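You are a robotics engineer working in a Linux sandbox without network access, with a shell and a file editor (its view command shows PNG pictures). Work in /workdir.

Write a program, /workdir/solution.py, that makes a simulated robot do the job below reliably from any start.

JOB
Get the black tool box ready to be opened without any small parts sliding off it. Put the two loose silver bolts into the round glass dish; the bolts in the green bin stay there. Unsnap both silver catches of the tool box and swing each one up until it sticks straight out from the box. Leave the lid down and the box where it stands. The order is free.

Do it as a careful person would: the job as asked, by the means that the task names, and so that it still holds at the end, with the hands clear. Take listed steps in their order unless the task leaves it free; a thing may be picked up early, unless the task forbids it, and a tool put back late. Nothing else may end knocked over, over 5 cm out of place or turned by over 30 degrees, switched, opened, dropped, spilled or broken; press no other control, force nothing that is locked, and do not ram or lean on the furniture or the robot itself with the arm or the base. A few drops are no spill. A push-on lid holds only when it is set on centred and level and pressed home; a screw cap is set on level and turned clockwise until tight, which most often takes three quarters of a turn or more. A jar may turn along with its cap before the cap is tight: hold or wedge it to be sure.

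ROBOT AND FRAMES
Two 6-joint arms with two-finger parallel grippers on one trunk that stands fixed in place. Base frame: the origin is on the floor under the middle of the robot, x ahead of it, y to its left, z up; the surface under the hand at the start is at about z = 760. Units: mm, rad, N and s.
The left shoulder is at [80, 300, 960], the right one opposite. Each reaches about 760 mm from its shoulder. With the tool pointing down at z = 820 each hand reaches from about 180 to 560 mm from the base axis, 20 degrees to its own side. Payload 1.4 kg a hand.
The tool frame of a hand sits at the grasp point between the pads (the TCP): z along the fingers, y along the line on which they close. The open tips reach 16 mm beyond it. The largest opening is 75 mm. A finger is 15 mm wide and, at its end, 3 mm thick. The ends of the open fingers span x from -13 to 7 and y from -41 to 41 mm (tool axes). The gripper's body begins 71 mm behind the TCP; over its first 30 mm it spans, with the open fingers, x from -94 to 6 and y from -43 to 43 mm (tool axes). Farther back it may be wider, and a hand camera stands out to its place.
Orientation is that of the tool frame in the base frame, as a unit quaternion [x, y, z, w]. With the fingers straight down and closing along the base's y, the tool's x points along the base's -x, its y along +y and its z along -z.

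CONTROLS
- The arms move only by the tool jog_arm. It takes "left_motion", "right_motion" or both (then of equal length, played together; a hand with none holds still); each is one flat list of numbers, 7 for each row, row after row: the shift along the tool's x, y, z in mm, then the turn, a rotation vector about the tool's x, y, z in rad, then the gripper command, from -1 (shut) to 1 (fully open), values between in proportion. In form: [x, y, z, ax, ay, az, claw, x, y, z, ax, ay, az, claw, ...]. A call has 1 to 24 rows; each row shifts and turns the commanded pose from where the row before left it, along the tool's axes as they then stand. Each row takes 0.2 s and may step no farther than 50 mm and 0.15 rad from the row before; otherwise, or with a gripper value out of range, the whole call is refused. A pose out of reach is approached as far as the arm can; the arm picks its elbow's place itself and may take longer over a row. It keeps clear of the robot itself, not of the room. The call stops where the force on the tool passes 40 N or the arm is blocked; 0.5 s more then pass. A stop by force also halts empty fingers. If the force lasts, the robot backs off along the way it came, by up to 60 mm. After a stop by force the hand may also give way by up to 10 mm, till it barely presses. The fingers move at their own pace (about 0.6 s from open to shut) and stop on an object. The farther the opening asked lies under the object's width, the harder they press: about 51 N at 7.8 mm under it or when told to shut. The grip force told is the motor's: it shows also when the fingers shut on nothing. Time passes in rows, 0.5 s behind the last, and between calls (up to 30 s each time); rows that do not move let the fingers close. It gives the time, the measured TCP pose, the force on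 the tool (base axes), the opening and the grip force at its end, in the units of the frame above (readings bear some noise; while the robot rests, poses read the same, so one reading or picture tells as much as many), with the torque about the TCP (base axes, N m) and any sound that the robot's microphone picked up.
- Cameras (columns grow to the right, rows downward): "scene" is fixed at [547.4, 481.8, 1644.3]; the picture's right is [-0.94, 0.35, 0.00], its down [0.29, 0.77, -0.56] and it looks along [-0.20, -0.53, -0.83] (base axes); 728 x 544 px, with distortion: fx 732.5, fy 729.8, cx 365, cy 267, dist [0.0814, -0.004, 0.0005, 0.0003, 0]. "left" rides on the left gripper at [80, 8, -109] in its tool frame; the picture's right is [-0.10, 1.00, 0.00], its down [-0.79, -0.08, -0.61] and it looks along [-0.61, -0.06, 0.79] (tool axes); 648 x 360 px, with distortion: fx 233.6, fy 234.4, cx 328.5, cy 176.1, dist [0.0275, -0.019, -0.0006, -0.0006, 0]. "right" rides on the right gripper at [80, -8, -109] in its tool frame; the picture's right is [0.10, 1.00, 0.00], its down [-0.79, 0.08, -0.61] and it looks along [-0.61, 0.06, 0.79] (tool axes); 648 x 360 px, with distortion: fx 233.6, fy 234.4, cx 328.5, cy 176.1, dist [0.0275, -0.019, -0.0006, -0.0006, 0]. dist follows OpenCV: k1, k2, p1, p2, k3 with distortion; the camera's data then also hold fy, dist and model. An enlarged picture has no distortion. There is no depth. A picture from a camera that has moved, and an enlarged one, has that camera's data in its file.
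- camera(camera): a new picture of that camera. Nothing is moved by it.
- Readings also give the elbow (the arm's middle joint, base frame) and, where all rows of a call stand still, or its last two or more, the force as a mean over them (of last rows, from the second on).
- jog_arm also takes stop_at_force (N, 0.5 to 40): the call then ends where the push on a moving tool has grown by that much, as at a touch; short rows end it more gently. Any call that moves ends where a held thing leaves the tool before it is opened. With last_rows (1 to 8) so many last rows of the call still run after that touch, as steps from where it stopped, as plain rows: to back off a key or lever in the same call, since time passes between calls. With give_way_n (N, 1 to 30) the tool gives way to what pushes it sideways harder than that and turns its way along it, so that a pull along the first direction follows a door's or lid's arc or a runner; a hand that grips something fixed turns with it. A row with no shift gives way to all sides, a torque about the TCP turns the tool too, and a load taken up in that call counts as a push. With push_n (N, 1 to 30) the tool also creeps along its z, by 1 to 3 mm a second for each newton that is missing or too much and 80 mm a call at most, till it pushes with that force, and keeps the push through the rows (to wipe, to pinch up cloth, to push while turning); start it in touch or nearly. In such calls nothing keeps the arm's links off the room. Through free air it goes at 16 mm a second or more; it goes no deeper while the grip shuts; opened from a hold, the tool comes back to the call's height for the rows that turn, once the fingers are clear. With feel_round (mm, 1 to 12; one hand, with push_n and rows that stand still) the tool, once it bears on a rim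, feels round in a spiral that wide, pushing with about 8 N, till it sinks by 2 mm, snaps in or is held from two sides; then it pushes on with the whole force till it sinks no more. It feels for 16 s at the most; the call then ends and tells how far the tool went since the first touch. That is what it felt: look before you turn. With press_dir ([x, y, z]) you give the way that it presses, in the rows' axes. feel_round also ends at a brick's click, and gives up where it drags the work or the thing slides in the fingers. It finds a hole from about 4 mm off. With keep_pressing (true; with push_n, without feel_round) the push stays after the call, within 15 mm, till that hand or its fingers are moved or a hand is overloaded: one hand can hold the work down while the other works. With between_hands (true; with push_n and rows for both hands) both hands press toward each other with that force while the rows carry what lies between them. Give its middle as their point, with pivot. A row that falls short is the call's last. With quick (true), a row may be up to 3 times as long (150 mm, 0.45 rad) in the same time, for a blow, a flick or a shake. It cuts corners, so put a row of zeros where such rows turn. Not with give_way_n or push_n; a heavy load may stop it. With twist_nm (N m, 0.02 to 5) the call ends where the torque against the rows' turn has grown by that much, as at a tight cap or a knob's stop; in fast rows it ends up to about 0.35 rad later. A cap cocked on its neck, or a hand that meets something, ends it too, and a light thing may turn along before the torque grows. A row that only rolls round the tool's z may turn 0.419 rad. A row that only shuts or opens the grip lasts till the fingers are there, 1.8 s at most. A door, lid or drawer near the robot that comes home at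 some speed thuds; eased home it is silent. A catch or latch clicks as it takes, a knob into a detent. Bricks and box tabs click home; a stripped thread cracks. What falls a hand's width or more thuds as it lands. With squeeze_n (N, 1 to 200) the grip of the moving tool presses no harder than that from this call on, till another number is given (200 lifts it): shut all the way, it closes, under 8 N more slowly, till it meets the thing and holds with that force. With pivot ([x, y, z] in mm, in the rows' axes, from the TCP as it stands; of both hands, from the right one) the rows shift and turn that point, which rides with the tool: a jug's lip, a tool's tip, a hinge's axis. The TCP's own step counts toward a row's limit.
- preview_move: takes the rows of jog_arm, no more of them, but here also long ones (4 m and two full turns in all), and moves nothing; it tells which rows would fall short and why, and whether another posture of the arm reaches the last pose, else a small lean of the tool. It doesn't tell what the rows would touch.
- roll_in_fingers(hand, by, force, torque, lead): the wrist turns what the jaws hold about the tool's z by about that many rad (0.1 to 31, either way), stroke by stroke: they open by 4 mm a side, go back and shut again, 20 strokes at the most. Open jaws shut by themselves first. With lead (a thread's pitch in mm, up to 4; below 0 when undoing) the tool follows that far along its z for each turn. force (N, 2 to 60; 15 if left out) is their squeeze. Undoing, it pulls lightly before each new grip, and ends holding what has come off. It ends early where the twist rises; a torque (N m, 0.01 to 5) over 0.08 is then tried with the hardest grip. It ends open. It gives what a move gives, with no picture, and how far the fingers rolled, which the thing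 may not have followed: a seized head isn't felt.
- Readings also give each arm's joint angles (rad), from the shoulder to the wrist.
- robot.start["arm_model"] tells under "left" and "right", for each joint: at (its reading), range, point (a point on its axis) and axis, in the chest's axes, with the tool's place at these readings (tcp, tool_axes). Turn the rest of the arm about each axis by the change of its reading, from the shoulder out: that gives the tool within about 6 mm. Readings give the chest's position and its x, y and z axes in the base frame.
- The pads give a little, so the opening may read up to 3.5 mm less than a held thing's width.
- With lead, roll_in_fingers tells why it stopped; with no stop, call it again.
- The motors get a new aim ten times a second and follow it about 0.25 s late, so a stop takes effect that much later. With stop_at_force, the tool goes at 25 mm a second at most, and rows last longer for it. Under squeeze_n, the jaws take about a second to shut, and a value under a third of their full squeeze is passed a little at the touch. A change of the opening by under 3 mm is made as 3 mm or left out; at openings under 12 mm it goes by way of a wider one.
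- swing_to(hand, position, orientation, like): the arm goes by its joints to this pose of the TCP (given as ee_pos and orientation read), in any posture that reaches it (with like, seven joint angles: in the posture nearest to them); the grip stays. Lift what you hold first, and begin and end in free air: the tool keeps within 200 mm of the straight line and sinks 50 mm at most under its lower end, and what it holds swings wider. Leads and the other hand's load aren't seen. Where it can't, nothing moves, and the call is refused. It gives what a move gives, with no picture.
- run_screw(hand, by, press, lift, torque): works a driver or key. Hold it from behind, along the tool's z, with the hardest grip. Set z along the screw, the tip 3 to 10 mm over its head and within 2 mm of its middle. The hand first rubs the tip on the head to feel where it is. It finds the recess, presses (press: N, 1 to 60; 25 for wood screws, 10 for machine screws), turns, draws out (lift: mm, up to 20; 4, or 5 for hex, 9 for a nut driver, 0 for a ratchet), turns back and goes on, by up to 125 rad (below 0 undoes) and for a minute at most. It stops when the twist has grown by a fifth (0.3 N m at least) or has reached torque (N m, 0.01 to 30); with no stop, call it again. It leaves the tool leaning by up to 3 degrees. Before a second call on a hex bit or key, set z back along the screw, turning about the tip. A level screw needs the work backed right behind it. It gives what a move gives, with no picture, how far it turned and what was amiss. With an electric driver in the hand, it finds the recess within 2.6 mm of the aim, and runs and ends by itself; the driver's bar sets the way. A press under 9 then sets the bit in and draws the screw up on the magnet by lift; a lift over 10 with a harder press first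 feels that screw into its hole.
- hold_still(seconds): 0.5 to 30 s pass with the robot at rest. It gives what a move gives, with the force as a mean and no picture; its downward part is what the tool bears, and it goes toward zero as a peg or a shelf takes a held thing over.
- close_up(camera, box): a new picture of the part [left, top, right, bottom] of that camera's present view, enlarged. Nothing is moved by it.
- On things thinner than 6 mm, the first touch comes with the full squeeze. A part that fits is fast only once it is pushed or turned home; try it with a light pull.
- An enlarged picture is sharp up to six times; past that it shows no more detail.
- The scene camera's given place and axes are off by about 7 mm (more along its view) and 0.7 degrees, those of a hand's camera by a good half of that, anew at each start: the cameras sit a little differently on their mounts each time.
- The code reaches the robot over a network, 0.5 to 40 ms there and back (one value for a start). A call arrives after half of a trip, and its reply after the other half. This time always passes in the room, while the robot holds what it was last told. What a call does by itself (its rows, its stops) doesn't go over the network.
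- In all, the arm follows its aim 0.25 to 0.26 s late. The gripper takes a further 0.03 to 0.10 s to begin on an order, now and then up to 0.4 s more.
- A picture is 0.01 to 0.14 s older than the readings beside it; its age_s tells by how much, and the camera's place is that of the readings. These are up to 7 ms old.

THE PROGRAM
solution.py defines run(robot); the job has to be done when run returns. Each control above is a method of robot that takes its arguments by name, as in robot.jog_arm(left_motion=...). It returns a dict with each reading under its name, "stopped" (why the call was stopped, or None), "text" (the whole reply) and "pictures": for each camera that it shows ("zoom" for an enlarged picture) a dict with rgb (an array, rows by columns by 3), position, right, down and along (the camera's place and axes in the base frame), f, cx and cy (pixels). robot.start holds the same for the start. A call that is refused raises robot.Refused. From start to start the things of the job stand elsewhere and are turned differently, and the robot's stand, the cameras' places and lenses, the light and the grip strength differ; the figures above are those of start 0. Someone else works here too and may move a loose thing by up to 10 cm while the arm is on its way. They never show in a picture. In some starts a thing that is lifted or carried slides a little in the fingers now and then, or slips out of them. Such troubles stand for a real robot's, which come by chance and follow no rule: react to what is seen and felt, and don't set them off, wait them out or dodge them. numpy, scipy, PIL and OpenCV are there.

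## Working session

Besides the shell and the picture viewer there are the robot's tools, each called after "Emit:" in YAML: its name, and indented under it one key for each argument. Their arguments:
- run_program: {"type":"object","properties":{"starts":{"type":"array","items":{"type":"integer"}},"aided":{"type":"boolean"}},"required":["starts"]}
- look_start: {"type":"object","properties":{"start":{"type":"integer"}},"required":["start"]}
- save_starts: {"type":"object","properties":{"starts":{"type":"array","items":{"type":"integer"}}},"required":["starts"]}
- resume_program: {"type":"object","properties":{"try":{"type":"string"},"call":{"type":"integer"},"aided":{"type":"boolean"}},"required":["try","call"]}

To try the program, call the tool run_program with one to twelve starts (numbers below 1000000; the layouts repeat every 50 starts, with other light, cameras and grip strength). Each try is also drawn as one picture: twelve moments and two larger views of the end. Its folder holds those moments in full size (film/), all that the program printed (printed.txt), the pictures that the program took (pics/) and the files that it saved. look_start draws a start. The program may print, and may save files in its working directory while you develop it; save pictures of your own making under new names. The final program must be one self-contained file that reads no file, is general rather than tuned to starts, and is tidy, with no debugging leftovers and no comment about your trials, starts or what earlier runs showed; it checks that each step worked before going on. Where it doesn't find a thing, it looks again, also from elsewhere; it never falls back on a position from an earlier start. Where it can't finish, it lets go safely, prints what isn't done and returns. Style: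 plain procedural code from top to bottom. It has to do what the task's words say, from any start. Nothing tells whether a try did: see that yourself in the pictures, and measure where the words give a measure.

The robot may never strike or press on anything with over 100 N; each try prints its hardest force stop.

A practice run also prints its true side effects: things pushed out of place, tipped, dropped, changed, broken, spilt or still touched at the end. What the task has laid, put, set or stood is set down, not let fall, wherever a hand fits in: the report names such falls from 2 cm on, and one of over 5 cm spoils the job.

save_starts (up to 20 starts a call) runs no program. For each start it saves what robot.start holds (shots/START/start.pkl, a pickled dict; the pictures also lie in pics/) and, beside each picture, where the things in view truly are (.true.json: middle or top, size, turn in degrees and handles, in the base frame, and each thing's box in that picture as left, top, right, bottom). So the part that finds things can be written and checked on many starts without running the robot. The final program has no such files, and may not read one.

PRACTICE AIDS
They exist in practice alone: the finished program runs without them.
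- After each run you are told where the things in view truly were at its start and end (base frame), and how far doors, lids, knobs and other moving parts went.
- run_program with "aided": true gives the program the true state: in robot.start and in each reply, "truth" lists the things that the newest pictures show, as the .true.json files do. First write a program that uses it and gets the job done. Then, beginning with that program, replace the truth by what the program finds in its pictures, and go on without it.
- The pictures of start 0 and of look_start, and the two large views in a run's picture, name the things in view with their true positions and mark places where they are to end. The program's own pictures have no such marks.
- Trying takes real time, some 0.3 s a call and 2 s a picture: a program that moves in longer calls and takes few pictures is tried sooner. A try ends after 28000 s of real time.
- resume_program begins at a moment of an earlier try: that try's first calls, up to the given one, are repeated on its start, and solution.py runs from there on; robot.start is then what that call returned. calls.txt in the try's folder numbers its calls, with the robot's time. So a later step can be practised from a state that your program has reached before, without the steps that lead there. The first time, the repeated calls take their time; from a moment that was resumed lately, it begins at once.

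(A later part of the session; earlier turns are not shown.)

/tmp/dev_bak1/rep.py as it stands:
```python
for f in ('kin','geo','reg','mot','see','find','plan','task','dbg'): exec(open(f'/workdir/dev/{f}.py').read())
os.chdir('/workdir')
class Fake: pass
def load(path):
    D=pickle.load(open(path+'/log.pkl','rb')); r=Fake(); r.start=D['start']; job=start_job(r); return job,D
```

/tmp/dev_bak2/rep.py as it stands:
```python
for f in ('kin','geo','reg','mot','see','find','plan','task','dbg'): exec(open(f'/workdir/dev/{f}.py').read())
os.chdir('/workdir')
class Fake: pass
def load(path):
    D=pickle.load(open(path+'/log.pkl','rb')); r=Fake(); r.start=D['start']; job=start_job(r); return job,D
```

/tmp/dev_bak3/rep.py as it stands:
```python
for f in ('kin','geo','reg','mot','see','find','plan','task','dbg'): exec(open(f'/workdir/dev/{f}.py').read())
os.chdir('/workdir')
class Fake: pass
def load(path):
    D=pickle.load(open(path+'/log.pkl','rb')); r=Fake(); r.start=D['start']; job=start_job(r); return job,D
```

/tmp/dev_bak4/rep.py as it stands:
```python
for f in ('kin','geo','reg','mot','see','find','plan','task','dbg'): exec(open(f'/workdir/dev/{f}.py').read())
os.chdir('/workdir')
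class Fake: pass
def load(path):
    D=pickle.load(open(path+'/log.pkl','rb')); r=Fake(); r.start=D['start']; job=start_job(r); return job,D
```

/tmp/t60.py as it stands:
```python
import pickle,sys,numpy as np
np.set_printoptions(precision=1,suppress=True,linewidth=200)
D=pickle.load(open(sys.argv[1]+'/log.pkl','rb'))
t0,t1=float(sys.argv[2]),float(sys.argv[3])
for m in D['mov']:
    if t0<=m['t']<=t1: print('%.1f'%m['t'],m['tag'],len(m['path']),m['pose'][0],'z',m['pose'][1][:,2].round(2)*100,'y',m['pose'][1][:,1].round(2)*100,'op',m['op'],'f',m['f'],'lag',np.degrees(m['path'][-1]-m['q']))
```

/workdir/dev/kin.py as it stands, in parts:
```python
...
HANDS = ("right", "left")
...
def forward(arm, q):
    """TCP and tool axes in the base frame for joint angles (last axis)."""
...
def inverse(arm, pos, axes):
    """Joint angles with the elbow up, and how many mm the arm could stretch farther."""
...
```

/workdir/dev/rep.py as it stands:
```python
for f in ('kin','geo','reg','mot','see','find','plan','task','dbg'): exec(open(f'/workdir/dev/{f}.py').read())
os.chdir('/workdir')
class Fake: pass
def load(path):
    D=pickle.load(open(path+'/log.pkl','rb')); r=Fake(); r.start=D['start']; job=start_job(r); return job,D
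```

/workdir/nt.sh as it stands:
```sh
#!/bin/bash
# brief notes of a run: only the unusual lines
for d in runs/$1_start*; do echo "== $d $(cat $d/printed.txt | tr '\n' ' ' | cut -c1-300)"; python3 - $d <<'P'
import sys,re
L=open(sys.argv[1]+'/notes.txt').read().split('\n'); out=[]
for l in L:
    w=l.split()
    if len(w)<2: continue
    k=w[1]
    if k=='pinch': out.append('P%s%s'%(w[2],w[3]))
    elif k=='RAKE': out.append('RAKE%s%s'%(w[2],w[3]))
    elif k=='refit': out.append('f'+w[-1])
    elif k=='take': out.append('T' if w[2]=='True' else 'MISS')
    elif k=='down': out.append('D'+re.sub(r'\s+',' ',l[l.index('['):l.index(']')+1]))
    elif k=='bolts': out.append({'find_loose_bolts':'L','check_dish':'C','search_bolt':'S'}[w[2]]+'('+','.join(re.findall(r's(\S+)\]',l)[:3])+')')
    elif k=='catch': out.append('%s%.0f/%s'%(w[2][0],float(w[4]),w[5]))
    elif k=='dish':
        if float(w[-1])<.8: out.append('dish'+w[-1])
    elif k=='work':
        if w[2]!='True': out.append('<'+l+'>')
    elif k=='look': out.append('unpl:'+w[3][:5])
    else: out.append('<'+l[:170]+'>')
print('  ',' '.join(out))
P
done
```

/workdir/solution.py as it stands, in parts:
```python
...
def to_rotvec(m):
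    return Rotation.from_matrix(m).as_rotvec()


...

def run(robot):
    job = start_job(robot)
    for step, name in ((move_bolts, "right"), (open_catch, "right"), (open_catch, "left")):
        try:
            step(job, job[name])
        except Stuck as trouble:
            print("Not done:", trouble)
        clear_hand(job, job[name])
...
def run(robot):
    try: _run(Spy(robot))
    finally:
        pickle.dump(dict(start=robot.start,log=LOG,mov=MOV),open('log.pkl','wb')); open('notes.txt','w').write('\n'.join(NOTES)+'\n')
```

Emit:
run_program:
  starts: [3000,3003,3011,3019,3022,3024,3026,3028,3029,3032,3034,3037]

```text
start 3000: the program ran to its end; ended at 226 s after 162 calls; force stops 0; side effects: none; picture: runs/033_start3000/film.png
truly, at the start (base frame, mm): bolt middle [552.0, -17.0, 945.0], turned 89.0 degrees; glass dish middle [486.0, -244.0, 772.0], turned 27.0 degrees; bolt middle [620.0, 53.0, 945.0], turned -141.0 degrees; right tool box catch middle [469.0, -12.0, 870.0], turned to -0.0 degrees (shut 0.0, open 100.0); left tool box catch middle [469.0, 212.0, 870.0], turned to -0.0 degrees (shut 0.0, open 100.0); debug probe middle [678.0, -254.0, 764.0], turned -90.0 degrees; tool box lid middle [579.0, 100.0, 925.0], turned to -0.0 degrees (shut 0.0, open 105.0); tool box middle [575.0, 100.0, 820.0], turned -90.0 degrees; cream debug wire middle [736.0, -169.0, 782.0]; green debug wire middle [740.0, -172.0, 785.0]; blue debug wire middle [739.0, -170.0, 780.0]; purple debug wire middle [742.0, -172.0, 778.0]; red power plug middle [780.0, -345.0, 764.0], turned -90.0 degrees; flux brush middle [669.0, -560.0, 766.0], turned -90.0 degrees; orange jumper wire middle [759.0, -99.0, 849.0]; pink jumper wire middle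 [779.0, -73.0, 859.0]
truly, at the end (base frame, mm): bolt middle [499.0, -251.0, 773.0], turned 21.0 degrees; glass dish middle [492.0, -245.0, 772.0], turned 26.0 degrees; bolt middle [492.0, -230.0, 773.0], turned -163.0 degrees; right tool box catch middle [448.0, -12.0, 905.0], turned to 89.1 degrees (shut 0.0, open 100.0); left tool box catch middle [449.0, 212.0, 907.0], turned to 91.7 degrees (shut 0.0, open 100.0); tool box lid middle [579.0, 100.0, 925.0], turned to -0.0 degrees (shut 0.0, open 105.0); tool box middle [575.0, 100.0, 820.0], turned -90.0 degrees
truly, parts that move: right tool box catch turns from 0 (shut) to 100 (open) degrees: -0 at the start, -0 to 89.4 on the way, 89.1 at the end; left tool box catch turns from 0 (shut) to 100 (open) degrees: -0 at the start, -0 to 91.7 on the way, 91.7 at the end; tool box lid turns from 0 (shut) to 105 (open) degrees: -0 at the start, -0 to -0 on the way, -0 at the end; lamp shade turns from 0 (shut) to 40 (open) degrees: 0 at the start, 0 to 0 on the way, 0 at the end

start 3003: the program ran to its end; ended at 241 s after 161 calls; force stops 0; side effects: none; picture: runs/033_start3003/film.png
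truly, at the start (base frame, mm): bolt middle [736.0, -3.0, 945.0], turned -58.0 degrees; glass dish middle [688.0, -425.0, 772.0], turned 51.0 degrees; bolt middle [612.0, 12.0, 945.0], turned -96.0 degrees; right tool box catch middle [569.0, -112.0, 870.0], turned to -0.0 degrees (shut 0.0, open 100.0); left tool box catch middle [569.0, 112.0, 870.0], turned to -0.0 degrees (shut 0.0, open 100.0); tool box lid middle [679.0, 0.0, 925.0], turned to -0.0 degrees (shut 0.0, open 105.0); tool box middle [675.0, 0.0, 820.0], turned -90.0 degrees
truly, at the end (base frame, mm): bolt middle [693.0, -433.0, 772.0], turned -22.0 degrees; glass dish middle [688.0, -425.0, 772.0], turned 51.0 degrees; bolt middle [692.0, -416.0, 773.0], turned 159.0 degrees; right tool box catch middle [548.0, -112.0, 905.0], turned to 87.9 degrees (shut 0.0, open 100.0); left tool box catch middle [548.0, 112.0, 906.0], turned to 90.1 degrees (shut 0.0, open 100.0)
truly, parts that move: right tool box catch turns from 0 (shut) to 100 (open) degrees: -0 at the start, -0 to 88.2 on the way, 87.9 at the end; left tool box catch turns from 0 (shut) to 100 (open) degrees: -0 at the start, -0 to 90.1 on the way, 90.1 at the end; tool box lid turns from 0 (shut) to 105 (open) degrees: -0 at the start, -0 to 0.3 on the way, -0 at the end; lamp shade turns from 0 (shut) to 40 (open) degrees: 0 at the start, 0 to 0 on the way, 0 at the end

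start 3011: the program ran to its end; ended at 252 s after 167 calls; force stops 0; side effects: none; picture: runs/033_start3011/film.png
truly, at the start (base frame, mm): bolt middle [604.0, 20.0, 945.0], turned -98.0 degrees; glass dish middle [651.0, -253.0, 772.0], turned 131.0 degrees; bolt middle [616.0, -53.0, 945.0], turned 136.0 degrees; right tool box catch middle [519.0, -62.0, 870.0], turned to -0.0 degrees (shut 0.0, open 100.0); left tool box catch middle [519.0, 162.0, 870.0], turned to -0.0 degrees (shut 0.0, open 100.0); tool box lid middle [629.0, 50.0, 925.0], turned to -0.0 degrees (shut 0.0, open 105.0); debug probe middle [728.0, -304.0, 764.0], turned -90.0 degrees; tool box middle [625.0, 50.0, 820.0], turned -90.0 degrees; cream debug wire middle [786.0, -219.0, 782.0]; green debug wire middle [790.0, -222.0, 785.0]; blue debug wire middle [789.0, -220.0, 780.0]; purple debug wire middle [792.0, -222.0, 778.0]; orange jumper wire middle [809.0, -149.0, 849.0]
truly, at the end (base frame, mm): bolt middle [648.0, -245.0, 773.0], turned -154.0 degrees; glass dish middle [651.0, -253.0, 772.0], turned 131.0 degrees; bolt middle [655.0, -268.0, 773.0], turned -164.0 degrees; right tool box catch middle [498.0, -63.0, 906.0], turned to 89.6 degrees (shut 0.0, open 100.0); left tool box catch middle [497.0, 161.0, 906.0], turned to 90.3 degrees (shut 0.0, open 100.0); tool box lid middle [628.0, 50.0, 925.0], turned to -0.0 degrees (shut 0.0, open 105.0)
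truly, parts that move: right tool box catch turns from 0 (shut) to 100 (open) degrees: -0 at the start, -0 to 89.9 on the way, 89.6 at the end; left tool box catch turns from 0 (shut) to 100 (open) degrees: -0 at the start, -0 to 90.3 on the way, 90.3 at the end; tool box lid turns from 0 (shut) to 105 (open) degrees: -0 at the start, -0 to -0 on the way, -0 at the end; lamp shade turns from 0 (shut) to 40 (open) degrees: 0 at the start, 0 to 0 on the way, 0 at the end; tweezer leg turns from 0 (shut) to 4 (open) degrees: 0 at the start, 0 to 0 on the way, 0 at the end

start 3019: the program ran to its end; ended at 230 s after 163 calls; force stops 0; side effects: none; picture: runs/033_start3019/film.png
truly, at the start (base frame, mm): bolt middle [698.0, 31.0, 945.0], turned 138.0 degrees; glass dish middle [630.0, -269.0, 772.0], turned -2.0 degrees; bolt middle [581.0, -9.0, 945.0], turned -66.0 degrees; right tool box catch middle [519.0, -12.0, 870.0], turned to -0.0 degrees (shut 0.0, open 100.0); left tool box catch middle [519.0, 212.0, 870.0], turned to -0.0 degrees (shut 0.0, open 100.0); tool box lid middle [629.0, 100.0, 925.0], turned to -0.0 degrees (shut 0.0, open 105.0); tool box middle [625.0, 100.0, 820.0], turned -90.0 degrees; debug probe middle [728.0, -254.0, 764.0], turned -90.0 degrees; cream debug wire middle [786.0, -169.0, 782.0]; green debug wire middle [790.0, -172.0, 785.0]; blue debug wire middle [789.0, -170.0, 780.0]; purple debug wire middle [792.0, -172.0, 778.0]; flux brush middle [719.0, -560.0, 766.0], turned -90.0 degrees; USB dock middle [818.0, 185.0, 775.0], turned -90.0 degrees
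truly, at the end (base frame, mm): bolt middle [639.0, -260.0, 773.0], turned 126.0 degrees; glass dish middle [630.0, -269.0, 772.0], turned -2.0 degrees; bolt middle [624.0, -277.0, 773.0], turned -69.0 degrees; right tool box catch middle [498.0, -12.0, 905.0], turned to 88.7 degrees (shut 0.0, open 100.0); left tool box catch middle [497.0, 212.0, 906.0], turned to 90.8 degrees (shut 0.0, open 100.0); tool box lid middle [628.0, 100.0, 925.0], turned to -0.0 degrees (shut 0.0, open 105.0); tool box middle [624.0, 100.0, 820.0], turned -90.0 degrees
truly, parts that move: right tool box catch turns from 0 (shut) to 100 (open) degrees: -0 at the start, -0 to 89 on the way, 88.7 at the end; left tool box catch turns from 0 (shut) to 100 (open) degrees: -0 at the start, -0 to 90.8 on the way, 90.8 at the end; tool box lid turns from 0 (shut) to 105 (open) degrees: -0 at the start, -0 to -0 on the way, -0 at the end; lamp shade turns from 0 (shut) to 40 (open) degrees: 0 at the start, 0 to 0 on the way, 0 at the end; tweezer leg turns from 0 (shut) to 4 (open) degrees: 0 at the start, 0 to 0 on the way, 0 at the end

start 3022: the program ran to its end; ended at 247 s after 179 calls; force stops 0; side effects: none; picture: runs/033_start3022/film.png
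truly, at the start (base frame, mm): bolt middle [757.0, 13.0, 945.0], turned 31.0 degrees; glass dish middle [592.0, -250.0, 772.0], turned 36.0 degrees; bolt middle [620.0, -71.0, 945.0], turned 62.0 degrees; right tool box catch middle [569.0, -12.0, 870.0], turned to -0.0 degrees (shut 0.0, open 100.0); left tool box catch middle [569.0, 212.0, 870.0], turned to -0.0 degrees (shut 0.0, open 100.0); tool box lid middle [679.0, 100.0, 925.0], turned to -0.0 degrees (shut 0.0, open 105.0); tool box middle [675.0, 100.0, 820.0], turned -90.0 degrees; debug probe middle [778.0, -254.0, 764.0], turned -90.0 degrees
truly, at the end (base frame, mm): bolt middle [600.0, -263.0, 773.0], turned 44.0 degrees; glass dish middle [592.0, -251.0, 772.0], turned 35.0 degrees; bolt middle [588.0, -242.0, 773.0], turned 40.0 degrees; right tool box catch middle [549.0, -12.0, 906.0], turned to 89.9 degrees (shut 0.0, open 100.0); left tool box catch middle [548.0, 212.0, 906.0], turned to 90.9 degrees (shut 0.0, open 100.0); tool box lid middle [679.0, 100.0, 925.0], turned to -0.0 degrees (shut 0.0, open 105.0)
truly, parts that move: right tool box catch turns from 0 (shut) to 100 (open) degrees: -0 at the start, -0 to 90.2 on the way, 89.9 at the end; left tool box catch turns from 0 (shut) to 100 (open) degrees: -0 at the start, -0 to 90.9 on the way, 90.9 at the end; tool box lid turns from 0 (shut) to 105 (open) degrees: -0 at the start, -0 to -0 on the way, -0 at the end; lamp shade turns from 0 (shut) to 40 (open) degrees: 0 at the start, 0 to 0 on the way, 0 at the end; tweezer leg turns from 0 (shut) to 4 (open) degrees: 0 at the start, 0 to 0 on the way, 0 at the end

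start 3024: the program ran to its end; ended at 220 s after 158 calls; force stops 0; side effects: none; picture: runs/033_start3024/film.png
truly, at the start (base frame, mm): bolt middle [638.0, 67.0, 945.0], turned -51.0 degrees; glass dish middle [490.0, -286.0, 772.0], turned 146.0 degrees; bolt middle [522.0, 59.0, 945.0], turned -136.0 degrees; right tool box catch middle [469.0, -12.0, 870.0], turned to -0.0 degrees (shut 0.0, open 100.0); left tool box catch middle [469.0, 212.0, 870.0], turned to -0.0 degrees (shut 0.0, open 100.0); debug probe middle [678.0, -254.0, 764.0], turned -90.0 degrees; tool box lid middle [579.0, 100.0, 925.0], turned to -0.0 degrees (shut 0.0, open 105.0); tool box middle [575.0, 100.0, 820.0], turned -90.0 degrees; cream debug wire middle [736.0, -169.0, 782.0]; green debug wire middle [740.0, -172.0, 785.0]; blue debug wire middle [739.0, -170.0, 780.0]; purple debug wire middle [742.0, -172.0, 778.0]; red power plug middle [780.0, -345.0, 764.0], turned -90.0 degrees; flux brush middle [669.0, -560.0, 766.0], turned -90.0 degrees; orange jumper wire middle [759.0, -99.0, 849.0]; pink jumper wire middle [779.0, -73.0, 859.0]
truly, at the end (base frame, mm): bolt middle [498.0, -297.0, 772.0], turned 16.0 degrees; glass dish middle [491.0, -286.0, 772.0], turned 146.0 degrees; bolt middle [496.0, -278.0, 773.0], turned -164.0 degrees; right tool box catch middle [449.0, -13.0, 905.0], turned to 87.8 degrees (shut 0.0, open 100.0); left tool box catch middle [448.0, 211.0, 906.0], turned to 91.0 degrees (shut 0.0, open 100.0); tool box lid middle [579.0, 100.0, 925.0], turned to -0.0 degrees (shut 0.0, open 105.0); tool box middle [575.0, 100.0, 820.0], turned -90.0 degrees
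truly, parts that move: right tool box catch turns from 0 (shut) to 100 (open) degrees: -0 at the start, -0 to 88.4 on the way, 87.8 at the end; left tool box catch turns from 0 (shut) to 100 (open) degrees: -0 at the start, -0 to 91 on the way, 91 at the end; tool box lid turns from 0 (shut) to 105 (open) degrees: -0 at the start, -0 to -0 on the way, -0 at the end; lamp shade turns from 0 (shut) to 40 (open) degrees: 0 at the start, 0 to 0 on the way, 0 at the end; tweezer leg turns from 0 (shut) to 4 (open) degrees: 0 at the start, 0 to 0 on the way, 0 at the end

start 3026: the program ran to its end; ended at 280 s after 194 calls; force stops 0; side effects: none; picture: runs/033_start3026/film.png
truly, at the start (base frame, mm): bolt middle [739.0, -22.0, 945.0], turned 131.0 degrees; glass dish middle [559.0, -239.0, 772.0], turned 159.0 degrees; bolt middle [610.0, 23.0, 945.0], turned -151.0 degrees; right tool box catch middle [569.0, -12.0, 870.0], turned to -0.0 degrees (shut 0.0, open 100.0); left tool box catch middle [569.0, 212.0, 870.0], turned to -0.0 degrees (shut 0.0, open 100.0); tool box lid middle [679.0, 100.0, 925.0], turned to -0.0 degrees (shut 0.0, open 105.0); tool box middle [675.0, 100.0, 820.0], turned -90.0 degrees; debug probe middle [778.0, -254.0, 764.0], turned -90.0 degrees
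truly, at the end (base frame, mm): bolt middle [558.0, -256.0, 770.0], turned -176.0 degrees; glass dish middle [559.0, -239.0, 772.0], turned 159.0 degrees; bolt middle [552.0, -229.0, 773.0], turned -175.0 degrees; right tool box catch middle [548.0, -12.0, 905.0], turned to 88.7 degrees (shut 0.0, open 100.0); left tool box catch middle [548.0, 212.0, 906.0], turned to 89.7 degrees (shut 0.0, open 100.0); tool box lid middle [679.0, 100.0, 925.0], turned to -0.0 degrees (shut 0.0, open 105.0)
truly, parts that move: right tool box catch turns from 0 (shut) to 100 (open) degrees: -0 at the start, -0 to 89 on the way, 88.7 at the end; left tool box catch turns from 0 (shut) to 100 (open) degrees: -0 at the start, -0 to 89.7 on the way, 89.7 at the end; tool box lid turns from 0 (shut) to 105 (open) degrees: -0 at the start, -0 to -0 on the way, -0 at the end; lamp shade turns from 0 (shut) to 40 (open) degrees: 0 at the start, 0 to 0 on the way, 0 at the end; tweezer leg turns from 0 (shut) to 4 (open) degrees: 0 at the start, 0 to 0 on the way, 0 at the end

start 3028: the program ran to its end; ended at 226 s after 162 calls; force stops 0; side effects: none; picture: runs/033_start3028/film.png
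truly, at the start (base frame, mm): bolt middle [718.0, -55.0, 945.0], turned 80.0 degrees; glass dish middle [589.0, -382.0, 772.0], turned -159.0 degrees; bolt middle [582.0, -109.0, 945.0], turned 47.0 degrees; right tool box catch middle [519.0, -62.0, 870.0], turned to -0.0 degrees (shut 0.0, open 100.0); left tool box catch middle [519.0, 162.0, 870.0], turned to -0.0 degrees (shut 0.0, open 100.0); tool box lid middle [629.0, 50.0, 925.0], turned to -0.0 degrees (shut 0.0, open 105.0); tool box middle [625.0, 50.0, 820.0], turned -90.0 degrees; debug probe middle [728.0, -304.0, 764.0], turned -90.0 degrees; cream debug wire middle [786.0, -219.0, 782.0]; green debug wire middle [790.0, -222.0, 785.0]; blue debug wire middle [789.0, -220.0, 780.0]; purple debug wire middle [792.0, -222.0, 778.0]; orange jumper wire middle [809.0, -149.0, 849.0]
truly, at the end (base frame, mm): bolt middle [595.0, -398.0, 772.0], turned -22.0 degrees; glass dish middle [595.0, -383.0, 772.0], turned -157.0 degrees; bolt middle [602.0, -377.0, 773.0], turned -33.0 degrees; right tool box catch middle [498.0, -62.0, 905.0], turned to 88.3 degrees (shut 0.0, open 100.0); left tool box catch middle [498.0, 162.0, 906.0], turned to 90.3 degrees (shut 0.0, open 100.0); tool box lid middle [628.0, 50.0, 925.0], turned to -0.0 degrees (shut 0.0, open 105.0)
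truly, parts that move: right tool box catch turns from 0 (shut) to 100 (open) degrees: -0 at the start, -0 to 88.6 on the way, 88.3 at the end; left tool box catch turns from 0 (shut) to 100 (open) degrees: -0 at the start, -0 to 90.4 on the way, 90.3 at the end; tool box lid turns from 0 (shut) to 105 (open) degrees: -0 at the start, -0 to -0 on the way, -0 at the end; lamp shade turns from 0 (shut) to 40 (open) degrees: 0 at the start, 0 to 0 on the way, 0 at the end; tweezer leg turns from 0 (shut) to 4 (open) degrees: 0 at the start, 0 to 0 on the way, 0 at the end

start 3029: the program ran to its end; ended at 228 s after 160 calls; force stops 0; side effects: none; picture: runs/033_start3029/film.png
truly, at the start (base frame, mm): bolt middle [692.0, -33.0, 945.0], turned 100.0 degrees; glass dish middle [576.0, -279.0, 772.0], turned -17.0 degrees; bolt middle [578.0, -23.0, 945.0], turned -134.0 degrees; right tool box catch middle [519.0, -62.0, 870.0], turned to -0.0 degrees (shut 0.0, open 100.0); left tool box catch middle [519.0, 162.0, 870.0], turned to -0.0 degrees (shut 0.0, open 100.0); tool box lid middle [629.0, 50.0, 925.0], turned to -0.0 degrees (shut 0.0, open 105.0); tool box middle [625.0, 50.0, 820.0], turned -90.0 degrees; debug probe middle [728.0, -304.0, 764.0], turned -90.0 degrees; cream debug wire middle [786.0, -219.0, 782.0]; green debug wire middle [790.0, -222.0, 785.0]; blue debug wire middle [789.0, -220.0, 780.0]; purple debug wire middle [792.0, -222.0, 778.0]; orange jumper wire middle [809.0, -149.0, 849.0]
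truly, at the end (base frame, mm): bolt middle [582.0, -285.0, 772.0], turned 39.0 degrees; glass dish middle [576.0, -279.0, 772.0], turned -17.0 degrees; bolt middle [572.0, -273.0, 773.0], turned -150.0 degrees; right tool box catch middle [499.0, -62.0, 905.0], turned to 89.1 degrees (shut 0.0, open 100.0); left tool box catch middle [499.0, 162.0, 906.0], turned to 90.6 degrees (shut 0.0, open 100.0); tool box lid middle [629.0, 50.0, 925.0], turned to -0.0 degrees (shut 0.0, open 105.0)
truly, parts that move: right tool box catch turns from 0 (shut) to 100 (open) degrees: -0 at the start, -0 to 89.5 on the way, 89.1 at the end; left tool box catch turns from 0 (shut) to 100 (open) degrees: -0 at the start, -0 to 90.6 on the way, 90.6 at the end; tool box lid turns from 0 (shut) to 105 (open) degrees: -0 at the start, -0 to -0 on the way, -0 at the end; lamp shade turns from 0 (shut) to 40 (open) degrees: 0 at the start, 0 to 0 on the way, 0 at the end; tweezer leg turns from 0 (shut) to 4 (open) degrees: 0 at the start, 0 to 0 on the way, 0 at the end

start 3032: the program ran to its end; ended at 238 s after 165 calls; force stops 0; side effects: none; picture: runs/033_start3032/film.png
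truly, at the start (base frame, mm): bolt middle [693.0, 18.0, 945.0], turned 46.0 degrees; glass dish middle [535.0, -218.0, 772.0], turned -40.0 degrees; bolt middle [577.0, 28.0, 945.0], turned 168.0 degrees; right tool box catch middle [519.0, -12.0, 870.0], turned to -0.0 degrees (shut 0.0, open 100.0); left tool box catch middle [519.0, 212.0, 870.0], turned to -0.0 degrees (shut 0.0, open 100.0); tool box lid middle [629.0, 100.0, 925.0], turned to -0.0 degrees (shut 0.0, open 105.0); tool box middle [625.0, 100.0, 820.0], turned -90.0 degrees; debug probe middle [728.0, -254.0, 764.0], turned -90.0 degrees; cream debug wire middle [786.0, -169.0, 782.0]; green debug wire middle [790.0, -172.0, 785.0]; blue debug wire middle [789.0, -170.0, 780.0]; purple debug wire middle [792.0, -172.0, 778.0]; flux brush middle [719.0, -560.0, 766.0], turned -90.0 degrees
truly, at the end (base frame, mm): bolt middle [537.0, -208.0, 773.0], turned 31.0 degrees; glass dish middle [535.0, -218.0, 772.0], turned -40.0 degrees; bolt middle [544.0, -227.0, 773.0], turned -147.0 degrees; right tool box catch middle [499.0, -12.0, 905.0], turned to 87.5 degrees (shut 0.0, open 100.0); left tool box catch middle [499.0, 212.0, 906.0], turned to 90.3 degrees (shut 0.0, open 100.0); tool box lid middle [629.0, 100.0, 925.0], turned to -0.0 degrees (shut 0.0, open 105.0)
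truly, parts that move: right tool box catch turns from 0 (shut) to 100 (open) degrees: -0 at the start, -0 to 87.8 on the way, 87.5 at the end; left tool box catch turns from 0 (shut) to 100 (open) degrees: -0 at the start, -0 to 90.3 on the way, 90.3 at the end; tool box lid turns from 0 (shut) to 105 (open) degrees: -0 at the start, -0 to -0 on the way, -0 at the end; lamp shade turns from 0 (shut) to 40 (open) degrees: 0 at the start, 0 to 0 on the way, 0 at the end; tweezer leg turns from 0 (shut) to 4 (open) degrees: 0 at the start, 0 to 0 on the way, 0 at the end

start 3034: the program ran to its end; ended at 258 s after 188 calls; force stops 0; side effects: none; picture: runs/033_start3034/film.png
truly, at the start (base frame, mm): bolt middle [730.0, -31.0, 945.0], turned -9.0 degrees; glass dish middle [576.0, -279.0, 772.0], turned -35.0 degrees; bolt middle [660.0, -92.0, 945.0], turned -68.0 degrees; right tool box catch middle [569.0, -62.0, 870.0], turned to -0.0 degrees (shut 0.0, open 100.0); left tool box catch middle [569.0, 162.0, 870.0], turned to -0.0 degrees (shut 0.0, open 100.0); tool box lid middle [679.0, 50.0, 925.0], turned to -0.0 degrees (shut 0.0, open 105.0); tool box middle [675.0, 50.0, 820.0], turned -90.0 degrees; debug probe middle [778.0, -304.0, 764.0], turned -90.0 degrees
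truly, at the end (base frame, mm): bolt middle [583.0, -295.0, 773.0], turned 26.0 degrees; glass dish middle [576.0, -279.0, 772.0], turned -35.0 degrees; bolt middle [580.0, -268.0, 772.0], turned 25.0 degrees; right tool box catch middle [548.0, -63.0, 905.0], turned to 88.7 degrees (shut 0.0, open 100.0); left tool box catch middle [548.0, 161.0, 906.0], turned to 90.1 degrees (shut 0.0, open 100.0)
truly, parts that move: right tool box catch turns from 0 (shut) to 100 (open) degrees: -0 at the start, -0 to 89.6 on the way, 88.7 at the end; left tool box catch turns from 0 (shut) to 100 (open) degrees: -0 at the start, -0 to 90.1 on the way, 90.1 at the end; tool box lid turns from 0 (shut) to 105 (open) degrees: -0 at the start, -0 to -0 on the way, -0 at the end; lamp shade turns from 0 (shut) to 40 (open) degrees: 0 at the start, 0 to 0 on the way, 0 at the end; tweezer leg turns from 0 (shut) to 4 (open) degrees: 0 at the start, 0 to 0 on the way, 0 at the end

start 3037: the program ran to its end; ended at 257 s after 177 calls; force stops 0; side effects: none; picture: runs/033_start3037/film.png
truly, at the start (base frame, mm): bolt middle [696.0, -32.0, 945.0], turned 171.0 degrees; glass dish middle [575.0, -397.0, 772.0], turned 18.0 degrees; bolt middle [583.0, -52.0, 945.0], turned -41.0 degrees; right tool box catch middle [519.0, -112.0, 870.0], turned to -0.0 degrees (shut 0.0, open 100.0); left tool box catch middle [519.0, 112.0, 870.0], turned to -0.0 degrees (shut 0.0, open 100.0); debug probe middle [728.0, -354.0, 764.0], turned -90.0 degrees; tool box lid middle [629.0, 0.0, 925.0], turned to -0.0 degrees (shut 0.0, open 105.0); tool box middle [625.0, 0.0, 820.0], turned -90.0 degrees; cream debug wire middle [786.0, -269.0, 782.0];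 green debug wire middle [790.0, -272.0, 785.0]; blue debug wire middle [789.0, -270.0, 780.0]; purple debug wire middle [792.0, -272.0, 778.0]; orange jumper wire middle [809.0, -199.0, 849.0]
truly, at the end (base frame, mm): bolt middle [588.0, -391.0, 773.0], turned 97.0 degrees; glass dish middle [575.0, -397.0, 772.0], turned 18.0 degrees; bolt middle [566.0, -393.0, 770.0], turned 86.0 degrees; right tool box catch middle [498.0, -112.0, 906.0], turned to 90.2 degrees (shut 0.0, open 100.0); left tool box catch middle [499.0, 112.0, 906.0], turned to 91.0 degrees (shut 0.0, open 100.0)
truly, parts that move: right tool box catch turns from 0 (shut) to 100 (open) degrees: -0 at the start, -0 to 90.6 on the way, 90.2 at the end; left tool box catch turns from 0 (shut) to 100 (open) degrees: -0 at the start, -0 to 91 on the way, 91 at the end; tool box lid turns from 0 (shut) to 105 (open) degrees: -0 at the start, -0 to -0 on the way, -0 at the end; lamp shade turns from 0 (shut) to 40 (open) degrees: 0 at the start, 0 to 0 on the way, 0 at the end; tweezer leg turns from 0 (shut) to 4 (open) degrees: 0 at the start, 0 to 0 on the way, 0 at the end
```

```bash
cd /workdir; ./nt.sh 033; rm -rf /tmp/dev_bak5; cp -r dev /tmp/dev_bak5
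```

```text
== runs/033_start3000 
   L(1.13,1.06) Prc0.5 f0.89 T D[5.9 0.3 1.6] C(1.07) L(1.04) RAKErrc5.2 f0.66 L(1.16) Prc0.3 f0.80 T D[6.1 0.2 1.7] C(1.15,1.04) r0/0.99 r32/0.99 r88/0.69 l0/0.98 l34/0.99 l92/0.58
== runs/033_start3003 
   dish0.69 L(1.17,1.14) Prc0.8 f0.85 T D[1.3 0.2 3.7] C(1.10,0.29) L(1.16) RAKEdrc8.0 f0.64 L(1.22) Prc2.7 f0.71 T D[-0.4 -0.4 2.4] C(1.05,0.92,0.29) r0/0.98 r32/0.99 r88/0.69 l1/0.98 l31/0.98 l88/0.61
== runs/033_start3011 
   L(1.19,1.19,0.61) Prc0.8 f0.69 T dish0.76 D[2.3 0.6 3. ] C(1.14) L(1.17,0.59,0.30) RAKErrc5.6 f0.77 L(1.14,0.54,0.40) RAKErrc6.7 f0.83 L(1.16,0.49,0.49) Prc3.8 f0.87 T D[3.2 0.4 4.3] C(1.16,1.15) r0/0.99 r31/0.99 r90/0.68 l0/0.99 l33/0.99 l88/0.66
== runs/033_start3019 
   L(1.14,1.08,0.52) Prc1.2 f0.77 T D[ 2.2 -0.8 0. ] C(1.10) L(1.08,0.50,0.42) RAKErrc5.0 f0.70 L(1.18,0.41) Prc0.7 f0.63 T D[2.9 0.9 3.5] C(1.03,0.97) r1/0.98 r32/0.99 r87/0.69 l0/0.98 l34/0.99 l92/0.58
== runs/033_start3022 
   L(1.15,0.91,0.53) Prc0.6 f0.76 T D[ 0.1 -0.6 -1.2] C(0.95,0.30,0.28) L(0.92,0.57,0.56) RAKErrc6.3 unpl:hover f0.59 L(1.02,0.54,0.53) Prc0.7 f0.79 T D[-0. -1.4 -0.2] C(0.97,0.91,0.29) r1/0.98 r34/0.98 r82/0.77 r89/0.69 l0/0.98 l32/0.99 l89/0.60
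== runs/033_start3024 
   L(1.23,1.01,0.46) Prc0.3 f0.78 T D[8.2 0.3 2.4] C(1.14) L(1.01,0.47) RAKErrc5.2 f0.67 L(1.10,0.47) Prc1.1 f0.85 T D[ 4. -0.4 -0.4] C(1.08,1.02) r1/0.98 r32/0.99 r86/0.69 l0/0.97 l32/0.99 l89/0.57
== runs/033_start3026 
   L(0.95,0.93,0.51) Prc0.4 f0.77 T D[-0.8 -0.6 -2.6] C(1.14,0.31,0.29) L(0.90,0.51,0.47) RAKErrc5.1 f0.72 L(1.18,0.51,0.48) Prc1.2 f0.62 <113.2 STOP take_bolt stopped in row 5 (right hand): the held thing left the tool; the commanded pose is now the measured one [] [ -63.5 -154.5  232.3]> MISS L(1.11,0.50,0.47) Prc0.8 f0.67 T D[ 0.9 0.2 -1.8] C(1.13,1.10,0.33) r1/0.99 r30/0.99 r82/0.83 r88/0.71 l4/0.96 l33/0.98 l88/0.57
== runs/033_start3028 
   L(1.16,1.01,0.49) Prc0.2 f0.73 T D[ 9.5 -1.6 11. ] C(1.00) L(1.01,0.49) RAKErrc5.0 f0.78 L(1.10,0.48) Prc0.7 f0.83 T D[-0.5 -0.3 2.3] C(1.03,1.02,0.31) r1/0.99 r32/0.99 r87/0.68 l0/0.99 l32/0.99 l90/0.62
== runs/033_start3029 
   L(1.17,1.14,0.55) Prc0.3 f0.68 T D[ 3.8 -0.9 1.3] C(1.05,0.31) L(1.15,0.47,0.44) RAKErrc5.0 f0.75 L(1.18,0.54,0.49) Prc1.1 f0.84 T D[0.4 0.4 1.3] C(0.94,0.88,0.29) r4/0.96 r34/0.98 r88/0.62 l0/0.98 l31/0.99 l91/0.66
== runs/033_start3032 
   L(1.03,0.95,0.43) Prc0.4 f0.66 T D[3.3 0.9 0.8] C(1.02) L(0.97,0.46,0.45) RAKErrc5.0 f0.57 L(1.09,0.45,0.45) Prc0.3 f0.70 T D[5.3 0.7 2.1] C(0.98,0.91) r5/0.97 r32/0.98 r86/0.67 l0/0.98 l34/0.99 l87/0.64
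== runs/033_start3034 
   L(1.19,0.93,0.47) Prc2.8 f0.60 T D[1.3 1. 0.7] C(1.12,0.34,0.28) L(0.93,0.47) RAKErrc5.1 unpl:hover f0.72 L(1.05,0.48) Prc0.9 f0.78 T D[-0.3 0.1 -2.5] C(1.03,0.95,0.33) r0/0.99 r31/0.99 r87/0.65 l4/0.97 <213.6 work False [54.0, 39.5, 53.5, 53.5]> l4/0.96 l32/0.98 l91/0.56
== runs/033_start3037 
   L(1.21,0.93,0.37) Prc0.7 f0.87 < 36.4 STOP take_bolt stopped in row 5 (right hand): the held thing left the tool; the commanded pose is now the measured one [] [-61.7 -60.  245.5]> MISS L(1.18,0.93,0.38) Prc2.0 f0.86 T D[ 4.8 -0.1 3.6] C(1.03) L(0.92,0.37) RAKErrc5.1 f0.67 L(1.20,0.37) Prc0.4 f0.74 T D[ 2.4 -1. 3.6] C(1.07,0.86) r3/0.97 r33/0.99 r90/0.68 l0/0.99 l32/0.99 l89/0.66
```

```bash
cd /workdir; grep -n "down\|lay_in" runs/033_start3028/notes.txt runs/033_start3000/notes.txt runs/033_start3024/notes.txt; python3 /tmp/t60.py runs/033_start3028 36 56 | cut -c1-230; python3 /tmp/t60.py runs/033_start3024 36 56 | cut -c1-230
```

```text
runs/033_start3028/notes.txt:6: 42.1 dish lay_in_dish #6 [ -41.7 -439.6   -4.4] 0.87
runs/033_start3028/notes.txt:7: 48.8 down [ 9.5 -1.6 11. ] tilt 37 op 8.2
runs/033_start3028/notes.txt:17:110.0 dish lay_in_dish #13 [ -34.3 -440.    -4.9] 0.88
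runs/033_start3028/notes.txt:18:119.7 down [-0.5 -0.3  2.3] tilt 35 op 8.2
runs/033_start3000/notes.txt:6: 43.6 dish lay_in_dish #6 [ -89.8 -342.5   -0.3] 0.87
runs/033_start3000/notes.txt:7: 50.7 down [5.9 0.3 1.6] tilt 42 op 8.4
runs/033_start3000/notes.txt:17:106.6 dish lay_in_dish #13 [ -83.5 -343.    -0.9] 0.83
runs/033_start3000/notes.txt:18:113.2 down [6.1 0.2 1.7] tilt 36 op 8.4
runs/033_start3024/notes.txt:6: 42.7 dish lay_in_dish #6 [ -87.1 -386.4   -0.2] 0.85
runs/033_start3024/notes.txt:7: 49.4 down [8.2 0.3 2.4] tilt 30 op 8.2
runs/033_start3024/notes.txt:17:107.5 dish lay_in_dish #13 [ -85.3 -385.     0.9] 0.88
runs/033_start3024/notes.txt:18:114.0 down [ 4.  -0.4 -0.4] tilt 41 op 8.2
41.1 lay_in_dish/travel 11 [ -56.3 -408.8   65.5] z [ 53. -25. -81.] y [45. 89.  1.] op 8.2 f [4.5, 0.4, -0.9] lag [-0.3 -1.1  1.2 -1.7  0.1 -0.1]
43.8 lay_in_dish/set_down/close_in 4 [ -44.5 -427.5   47.6] z [ 53. -26. -80.] y [46. 89.  2.] op 8.2 f [-4.5, 0.7, 0.8] lag [-0.2  0.7 -0.8 -0.9 -0.3 -0.5]
44.5 lay_in_dish/set_down/close_in/trim 1 [ -39.3 -429.6   50.3] z [ 55. -26. -79.] y [46. 89.  2.] op 8.2 f [-6.2, 0.8, -0.3] lag [-0.1  0.7 -0.9 -0.6 -0.1 -0.4]
46.4 lay_in_dish/set_down 7 [ -29.5 -431.1   30.9] z [ 58. -27. -77.] y [46. 89.  3.] op 8.2 f [-2.6, 0.1, 3.4] lag [-0.1  1.2  0.4 -0.4 -0.1 -0.4]
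47.3 lay_in_dish/set_down 1 [ -30.2 -430.8   30. ] z [ 58. -27. -77.] y [46. 89.  3.] op 19.1 f [-1.4, 0.9, 2.3] lag [-0.1  1.3 -0.2  0.1 -0.3 -0.4]
48.8 lay_in_dish/set_down 5 [ -37.7 -430.3   68. ] z [ 55. -26. -79.] y [46. 89.  2.] op 19.1 f [-2.8, 1.0, -2.0] lag [-0.1 -0.7 -0.7  0.4 -0.1 -0.4]
50.6 check_dish/travel 4 [ -61.2 -426.2  112.7] z [ 28.  -4. -96.] y [16. 99.  1.] op 74.9 f [8.1, -1.5, 1.4] lag [-0.4  0.6  0.5 -0.3 -0.5 -0.5]
55.2 go_home/travel 10 [-339.7 -387.5  272.1] z [ 44.  -1. -90.] y [  3. 100.  -0.] op 74.9 f [4.0, 1.0, 3.0] lag [-0.5 -0.4  0.5  0.3 -0.5 -0.9]
56.0 find_loose_bolts/go_home/travel 1 [-339.7 -387.5  272.1] z [ 44.  -1. -90.] y [  3. 100.  -0.] op 74.9 f [2.4, 1.2, 2.2] lag [-0.5 -0.4  0.5  0.3 -0.5 -0.9]
36.0 take_bolt 5 [-69.  -59.2 241. ] z [ 41.  41. -82.] y [-70.  71.   1.] op 8.2 f [3.5, 3.3, 2.6] lag [-0.2  0.5 -0.4  0.4 -0.2 -0.3]
41.7 lay_in_dish/travel 12 [-114.1 -378.7   66.9] z [ 45.  15. -88.] y [-29.  96.   1.] op 8.2 f [4.3, -0.7, -1.8] lag [-0.6 -1.   0.3 -0.7 -0.  -0.4]
44.4 lay_in_dish/set_down/close_in 3 [-100.5 -376.4   50.9] z [ 47.  15. -87.] y [-30.  95.   1.] op 8.2 f [-5.1, 0.8, 0.4] lag [-0.1  0.5 -1.   0.   0.4  0. ]
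45.1 lay_in_dish/set_down/close_in/trim 1 [ -94.8 -377.7   52.6] z [ 48.  14. -86.] y [-29.  96.  -1.] op 8.2 f [-2.0, -0.1, -0.2] lag [-0.2  0.3 -0.6 -0.2  0.4 -0. ]
47.0 lay_in_dish/set_down 7 [ -87.3 -377.9   27. ] z [ 50.  14. -85.] y [-29.  96.  -1.] op 8.2 f [-2.5, 0.1, 3.8] lag [-0.2  0.5  0.4 -0.2  0.2 -0. ]
47.7 lay_in_dish/set_down 1 [ -87.8 -377.8   26.4] z [ 50.  14. -85.] y [-29.  96.  -1.] op 19.2 f [0.2, 1.1, 2.1] lag [-0.2  0.5  0.2  0.1  0.2 -0.1]
49.4 lay_in_dish/set_down 6 [ -93.7 -378.1   75.8] z [ 48.  14. -87.] y [-29.  96.  -1.] op 19.2 f [0.9, -0.6, -2.3] lag [-0.2 -0.6 -0.4  0.2  0.1  0. ]
50.8 check_dish/travel 3 [-110.7 -374.3  110.4] z [ 27.   0. -96.] y [ -3. 100.  -1.] op 75.0 f [-6.1, -1.0, -1.8] lag [ 0.1  0.7 -0.5  0.2  0.1  0.2]
54.8 go_home/travel 7 [-271.  -427.4  268. ] z [ 44.  -0. -90.] y [  1. 100.  -0.] op 75.0 f [3.4, 1.1, 3.3] lag [-0.5 -0.9  0.3  0.7 -0.4 -0.6]
55.6 find_loose_bolts/go_home/travel 1 [-271.  -427.4  268. ] z [ 44.  -0. -90.] y [  1. 100.  -0.] op 75.0 f [2.3, 0.8, 2.2] lag [-0.5 -0.9  0.3  0.7 -0.4 -0.6]
```

```bash
cd /workdir; python3 - <<'E'
exec(open('/workdir/dev/rep.py').read())
job,D=load('runs/031_start1029')
for h in HANDS: print(job[h]['limits'].T)
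for m in D['mov']:
    if not m['ok'] and m['h']=='left':
        print(np.degrees(m['path']).round(0)); print(np.degrees(m['q']).round(0))
        print(inverse(job['left'],*forward(job['left'],m['path']))[1])
E
grep -l "SCENE unplaced" runs/*/notes.txt | wc -l; ls -d runs/*/ | wc -l; grep -h "hover False" -l runs/*/notes.txt | wc -l
```

```text
[[-2.58 -1.54  0.03 -1.54  0.03 -2.06]
 [ 3.02  2.06  3.05  1.54  3.11  2.06]]
[[-2.58 -1.54  0.03 -1.54  0.03 -2.06]
 [ 3.02  2.06  3.05  1.54  3.11  2.06]]
[[  5. -14. 105.  62.  89.   2.]
 [  1.  -9. 100.  59.  84.  -2.]
 [ -2.  -3.  94.  57.  80.  -5.]
 [ -6.   2.  89.  54.  75.  -9.]
 [ -9.   8.  84.  51.  71. -12.]
 [-13.  13.  79.  49.  67. -16.]
 [-17.  19.  73.  46.  62. -19.]
 [-20.  24.  68.  43.  58. -23.]
 [-24.  30.  63.  40.  53. -26.]
 [-27.  35.  58.  38.  49. -30.]
 [-31.  40.  52.  35.  45. -34.]
 [-34.  46.  47.  32.  40. -37.]
 [-38.  51.  42.  30.  36. -41.]
 [-41.  57.  36.  27.  31. -44.]]
[-37.  50.  42.  31.  36. -41.]
[154.94 138.38 122.62 107.69  93.62  80.45  68.19  56.88  46.54  37.2   28.86  21.56  15.29  10.09]
0
128
21
```

```bash
cd /workdir; awk '$2>200 && $2<212' runs/031_start1029/calls.txt; python3 - <<'E'
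exec(open('/workdir/dev/rep.py').read())
job,D=load('runs/031_start1029')
L=[m for m in D['mov'] if m['h']=='left']
k=[i for i,m in enumerate(L) if not m['ok']][0]
path=np.vstack([L[k-1]['path'][-1],L[k]['path']])
pos,axes=forward(job['left'],path); back=np.swapaxes(axes[:-1],-1,-2)
rows=np.column_stack([(back@np.diff(pos,axis=0)[...,None])[...,0],to_rotvec(back@axes[1:]),np.zeros(len(path)-1)])
print(pos[-3:], L[k-1]['t'], L[k]['t'])
open('solution.py','w').write('def run(robot):\n    rows=%r\n    print(robot.preview_move(left_motion=rows)["text"])\n    print(robot.jog_arm(left_motion=rows)["text"])\n'%rows.ravel().tolist())
E
```

```text
146 208.8 s jog_arm
[[ 619.53   53.46 1045.78]
 [ 622.49   15.14 1037.75]
 [ 620.21  -22.73 1028.45]] 152.7 208.8
```

```bash
cd /workdir; python3 - <<'E'
exec(open('/workdir/dev/rep.py').read())
job,D=load('runs/031_start1029')
for m in D['mov']:
    if 195<m['t']<215: print(m['t'],m['h'],m['tag'],m['pose'][0])
E
awk '$1>100 && $1<330' runs/031_start1029/notes.txt | grep -v "dish" | cut -c1-170
```

```text
208.8 left hover_over/travel [-14.21 -31.03 286.74]
212.0 left go_home/travel [-333.24  274.13  267.6 ]
214.6 right find_loose_bolts/go_home/travel [-336.5  -381.24  274.86]
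114.2 bolts search_bolt #23 [-40 -332 y39 c0.14 s0.93]
117.6 bolts search_bolt #25 [-42 -332 y39 c0.11 s0.87] [105 -293 y229 c1.08 s0.84] [96 -347 y85 c0.96 s0.82]
121.9 bolts search_bolt #27 [-45 -335 y200 c0.38 s0.46] [-10 -344 y48 c0.11 s0.37]
125.6 bolts search_bolt #29 [98 -351 y85 c0.99 s0.78] [-39 -330 y37 c0.18 s0.62]
130.5 bolts search_bolt #31 [-6 -34 y242 c0.06 s0.95] [88 -182 y90 c1.54 s0.67] [90 -57 y76 c0.26 s0.58]
130.5 pinch l c28.0 t75 sl4 sk35 s24 a4 op44 J5 -65 J6 -31 gap2/11
155.2 bolts find_loose_bolts #35 [-10 -37 y85 c0.15 s0.56]
178.2 bolts search_bolt #45 [-40 -331 y40 c0.12 s0.95]
181.8 bolts search_bolt #47 [-42 -331 y39 c0.11 s0.90] [105 -294 y229 c1.16 s0.84] [96 -347 y84 c0.95 s0.82]
186.1 bolts search_bolt #49 [-37 -330 y37 c0.12 s0.82] [-17 -347 y229 c0.15 s0.34]
190.0 bolts search_bolt #51 [-40 -329 y39 c0.13 s0.85] [98 -349 y86 c0.80 s0.81]
195.1 bolts search_bolt #53 [-6 -34 y242 c0.06 s0.96] [90 -183 y92 c1.62 s0.65]
195.1 pinch l c31.5 t75 sl16 sk37 s24 a-2 op44 J5 -59 J6 -44 gap2/12
208.8 STOP hover_over/travel None ['left hand out of reach, approached as far as the arm can'] [-14.2 -31.  286.7]
208.8 travel False hover_over
208.8 hover False
214.6 bolts find_loose_bolts #54 [-4 -34 y241 c0.21 s0.57]
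237.8 bolts search_bolt #64 [-40 -331 y40 c0.12 s0.93]
241.6 bolts search_bolt #66 [-41 -332 y39 c0.10 s0.88] [96 -345 y85 c1.20 s0.83] [106 -292 y226 c1.20 s0.82]
246.2 bolts search_bolt #68 [-38 -330 y37 c0.13 s0.79] [-25 -344 y239 c0.13 s0.39]
250.2 bolts search_bolt #70 [97 -339 y96 c0.97 s0.83] [-59 -339 y22 c0.19 s0.44]
255.3 bolts search_bolt #72 [-6 -35 y241 c0.06 s0.95] [89 -182 y90 c1.63 s0.64]
255.3 pinch r c24.6 t75 sl0 sk26 s24 a-1 op43 J5 -10 J6 -4 gap2/13
268.8 refit #73 [ 0.5 -0.6 -0.3] 0.69
280.9 take False 43.3
284.9 bolts find_loose_bolts #74 [-15 -30 y268 c0.07 s0.79]
284.9 RAKE rr c14.0 t78 op32 gap2 to [ -50. -144.]
298.8 refit #75 [4.5 0.2 0.1] 0.51
315.1 bolts find_loose_bolts #76 [-51 -141 y270 c0.05 s1.13] [-9 -40 y271 c0.23 s0.46]
315.1 pinch r c0.5 t45 sl11 sk2 s0 a-0 op34 J5 -40 J6 -70 gap40/11
322.5 refit #77 [ 2.8 -0.1  0.7] 0.80
```

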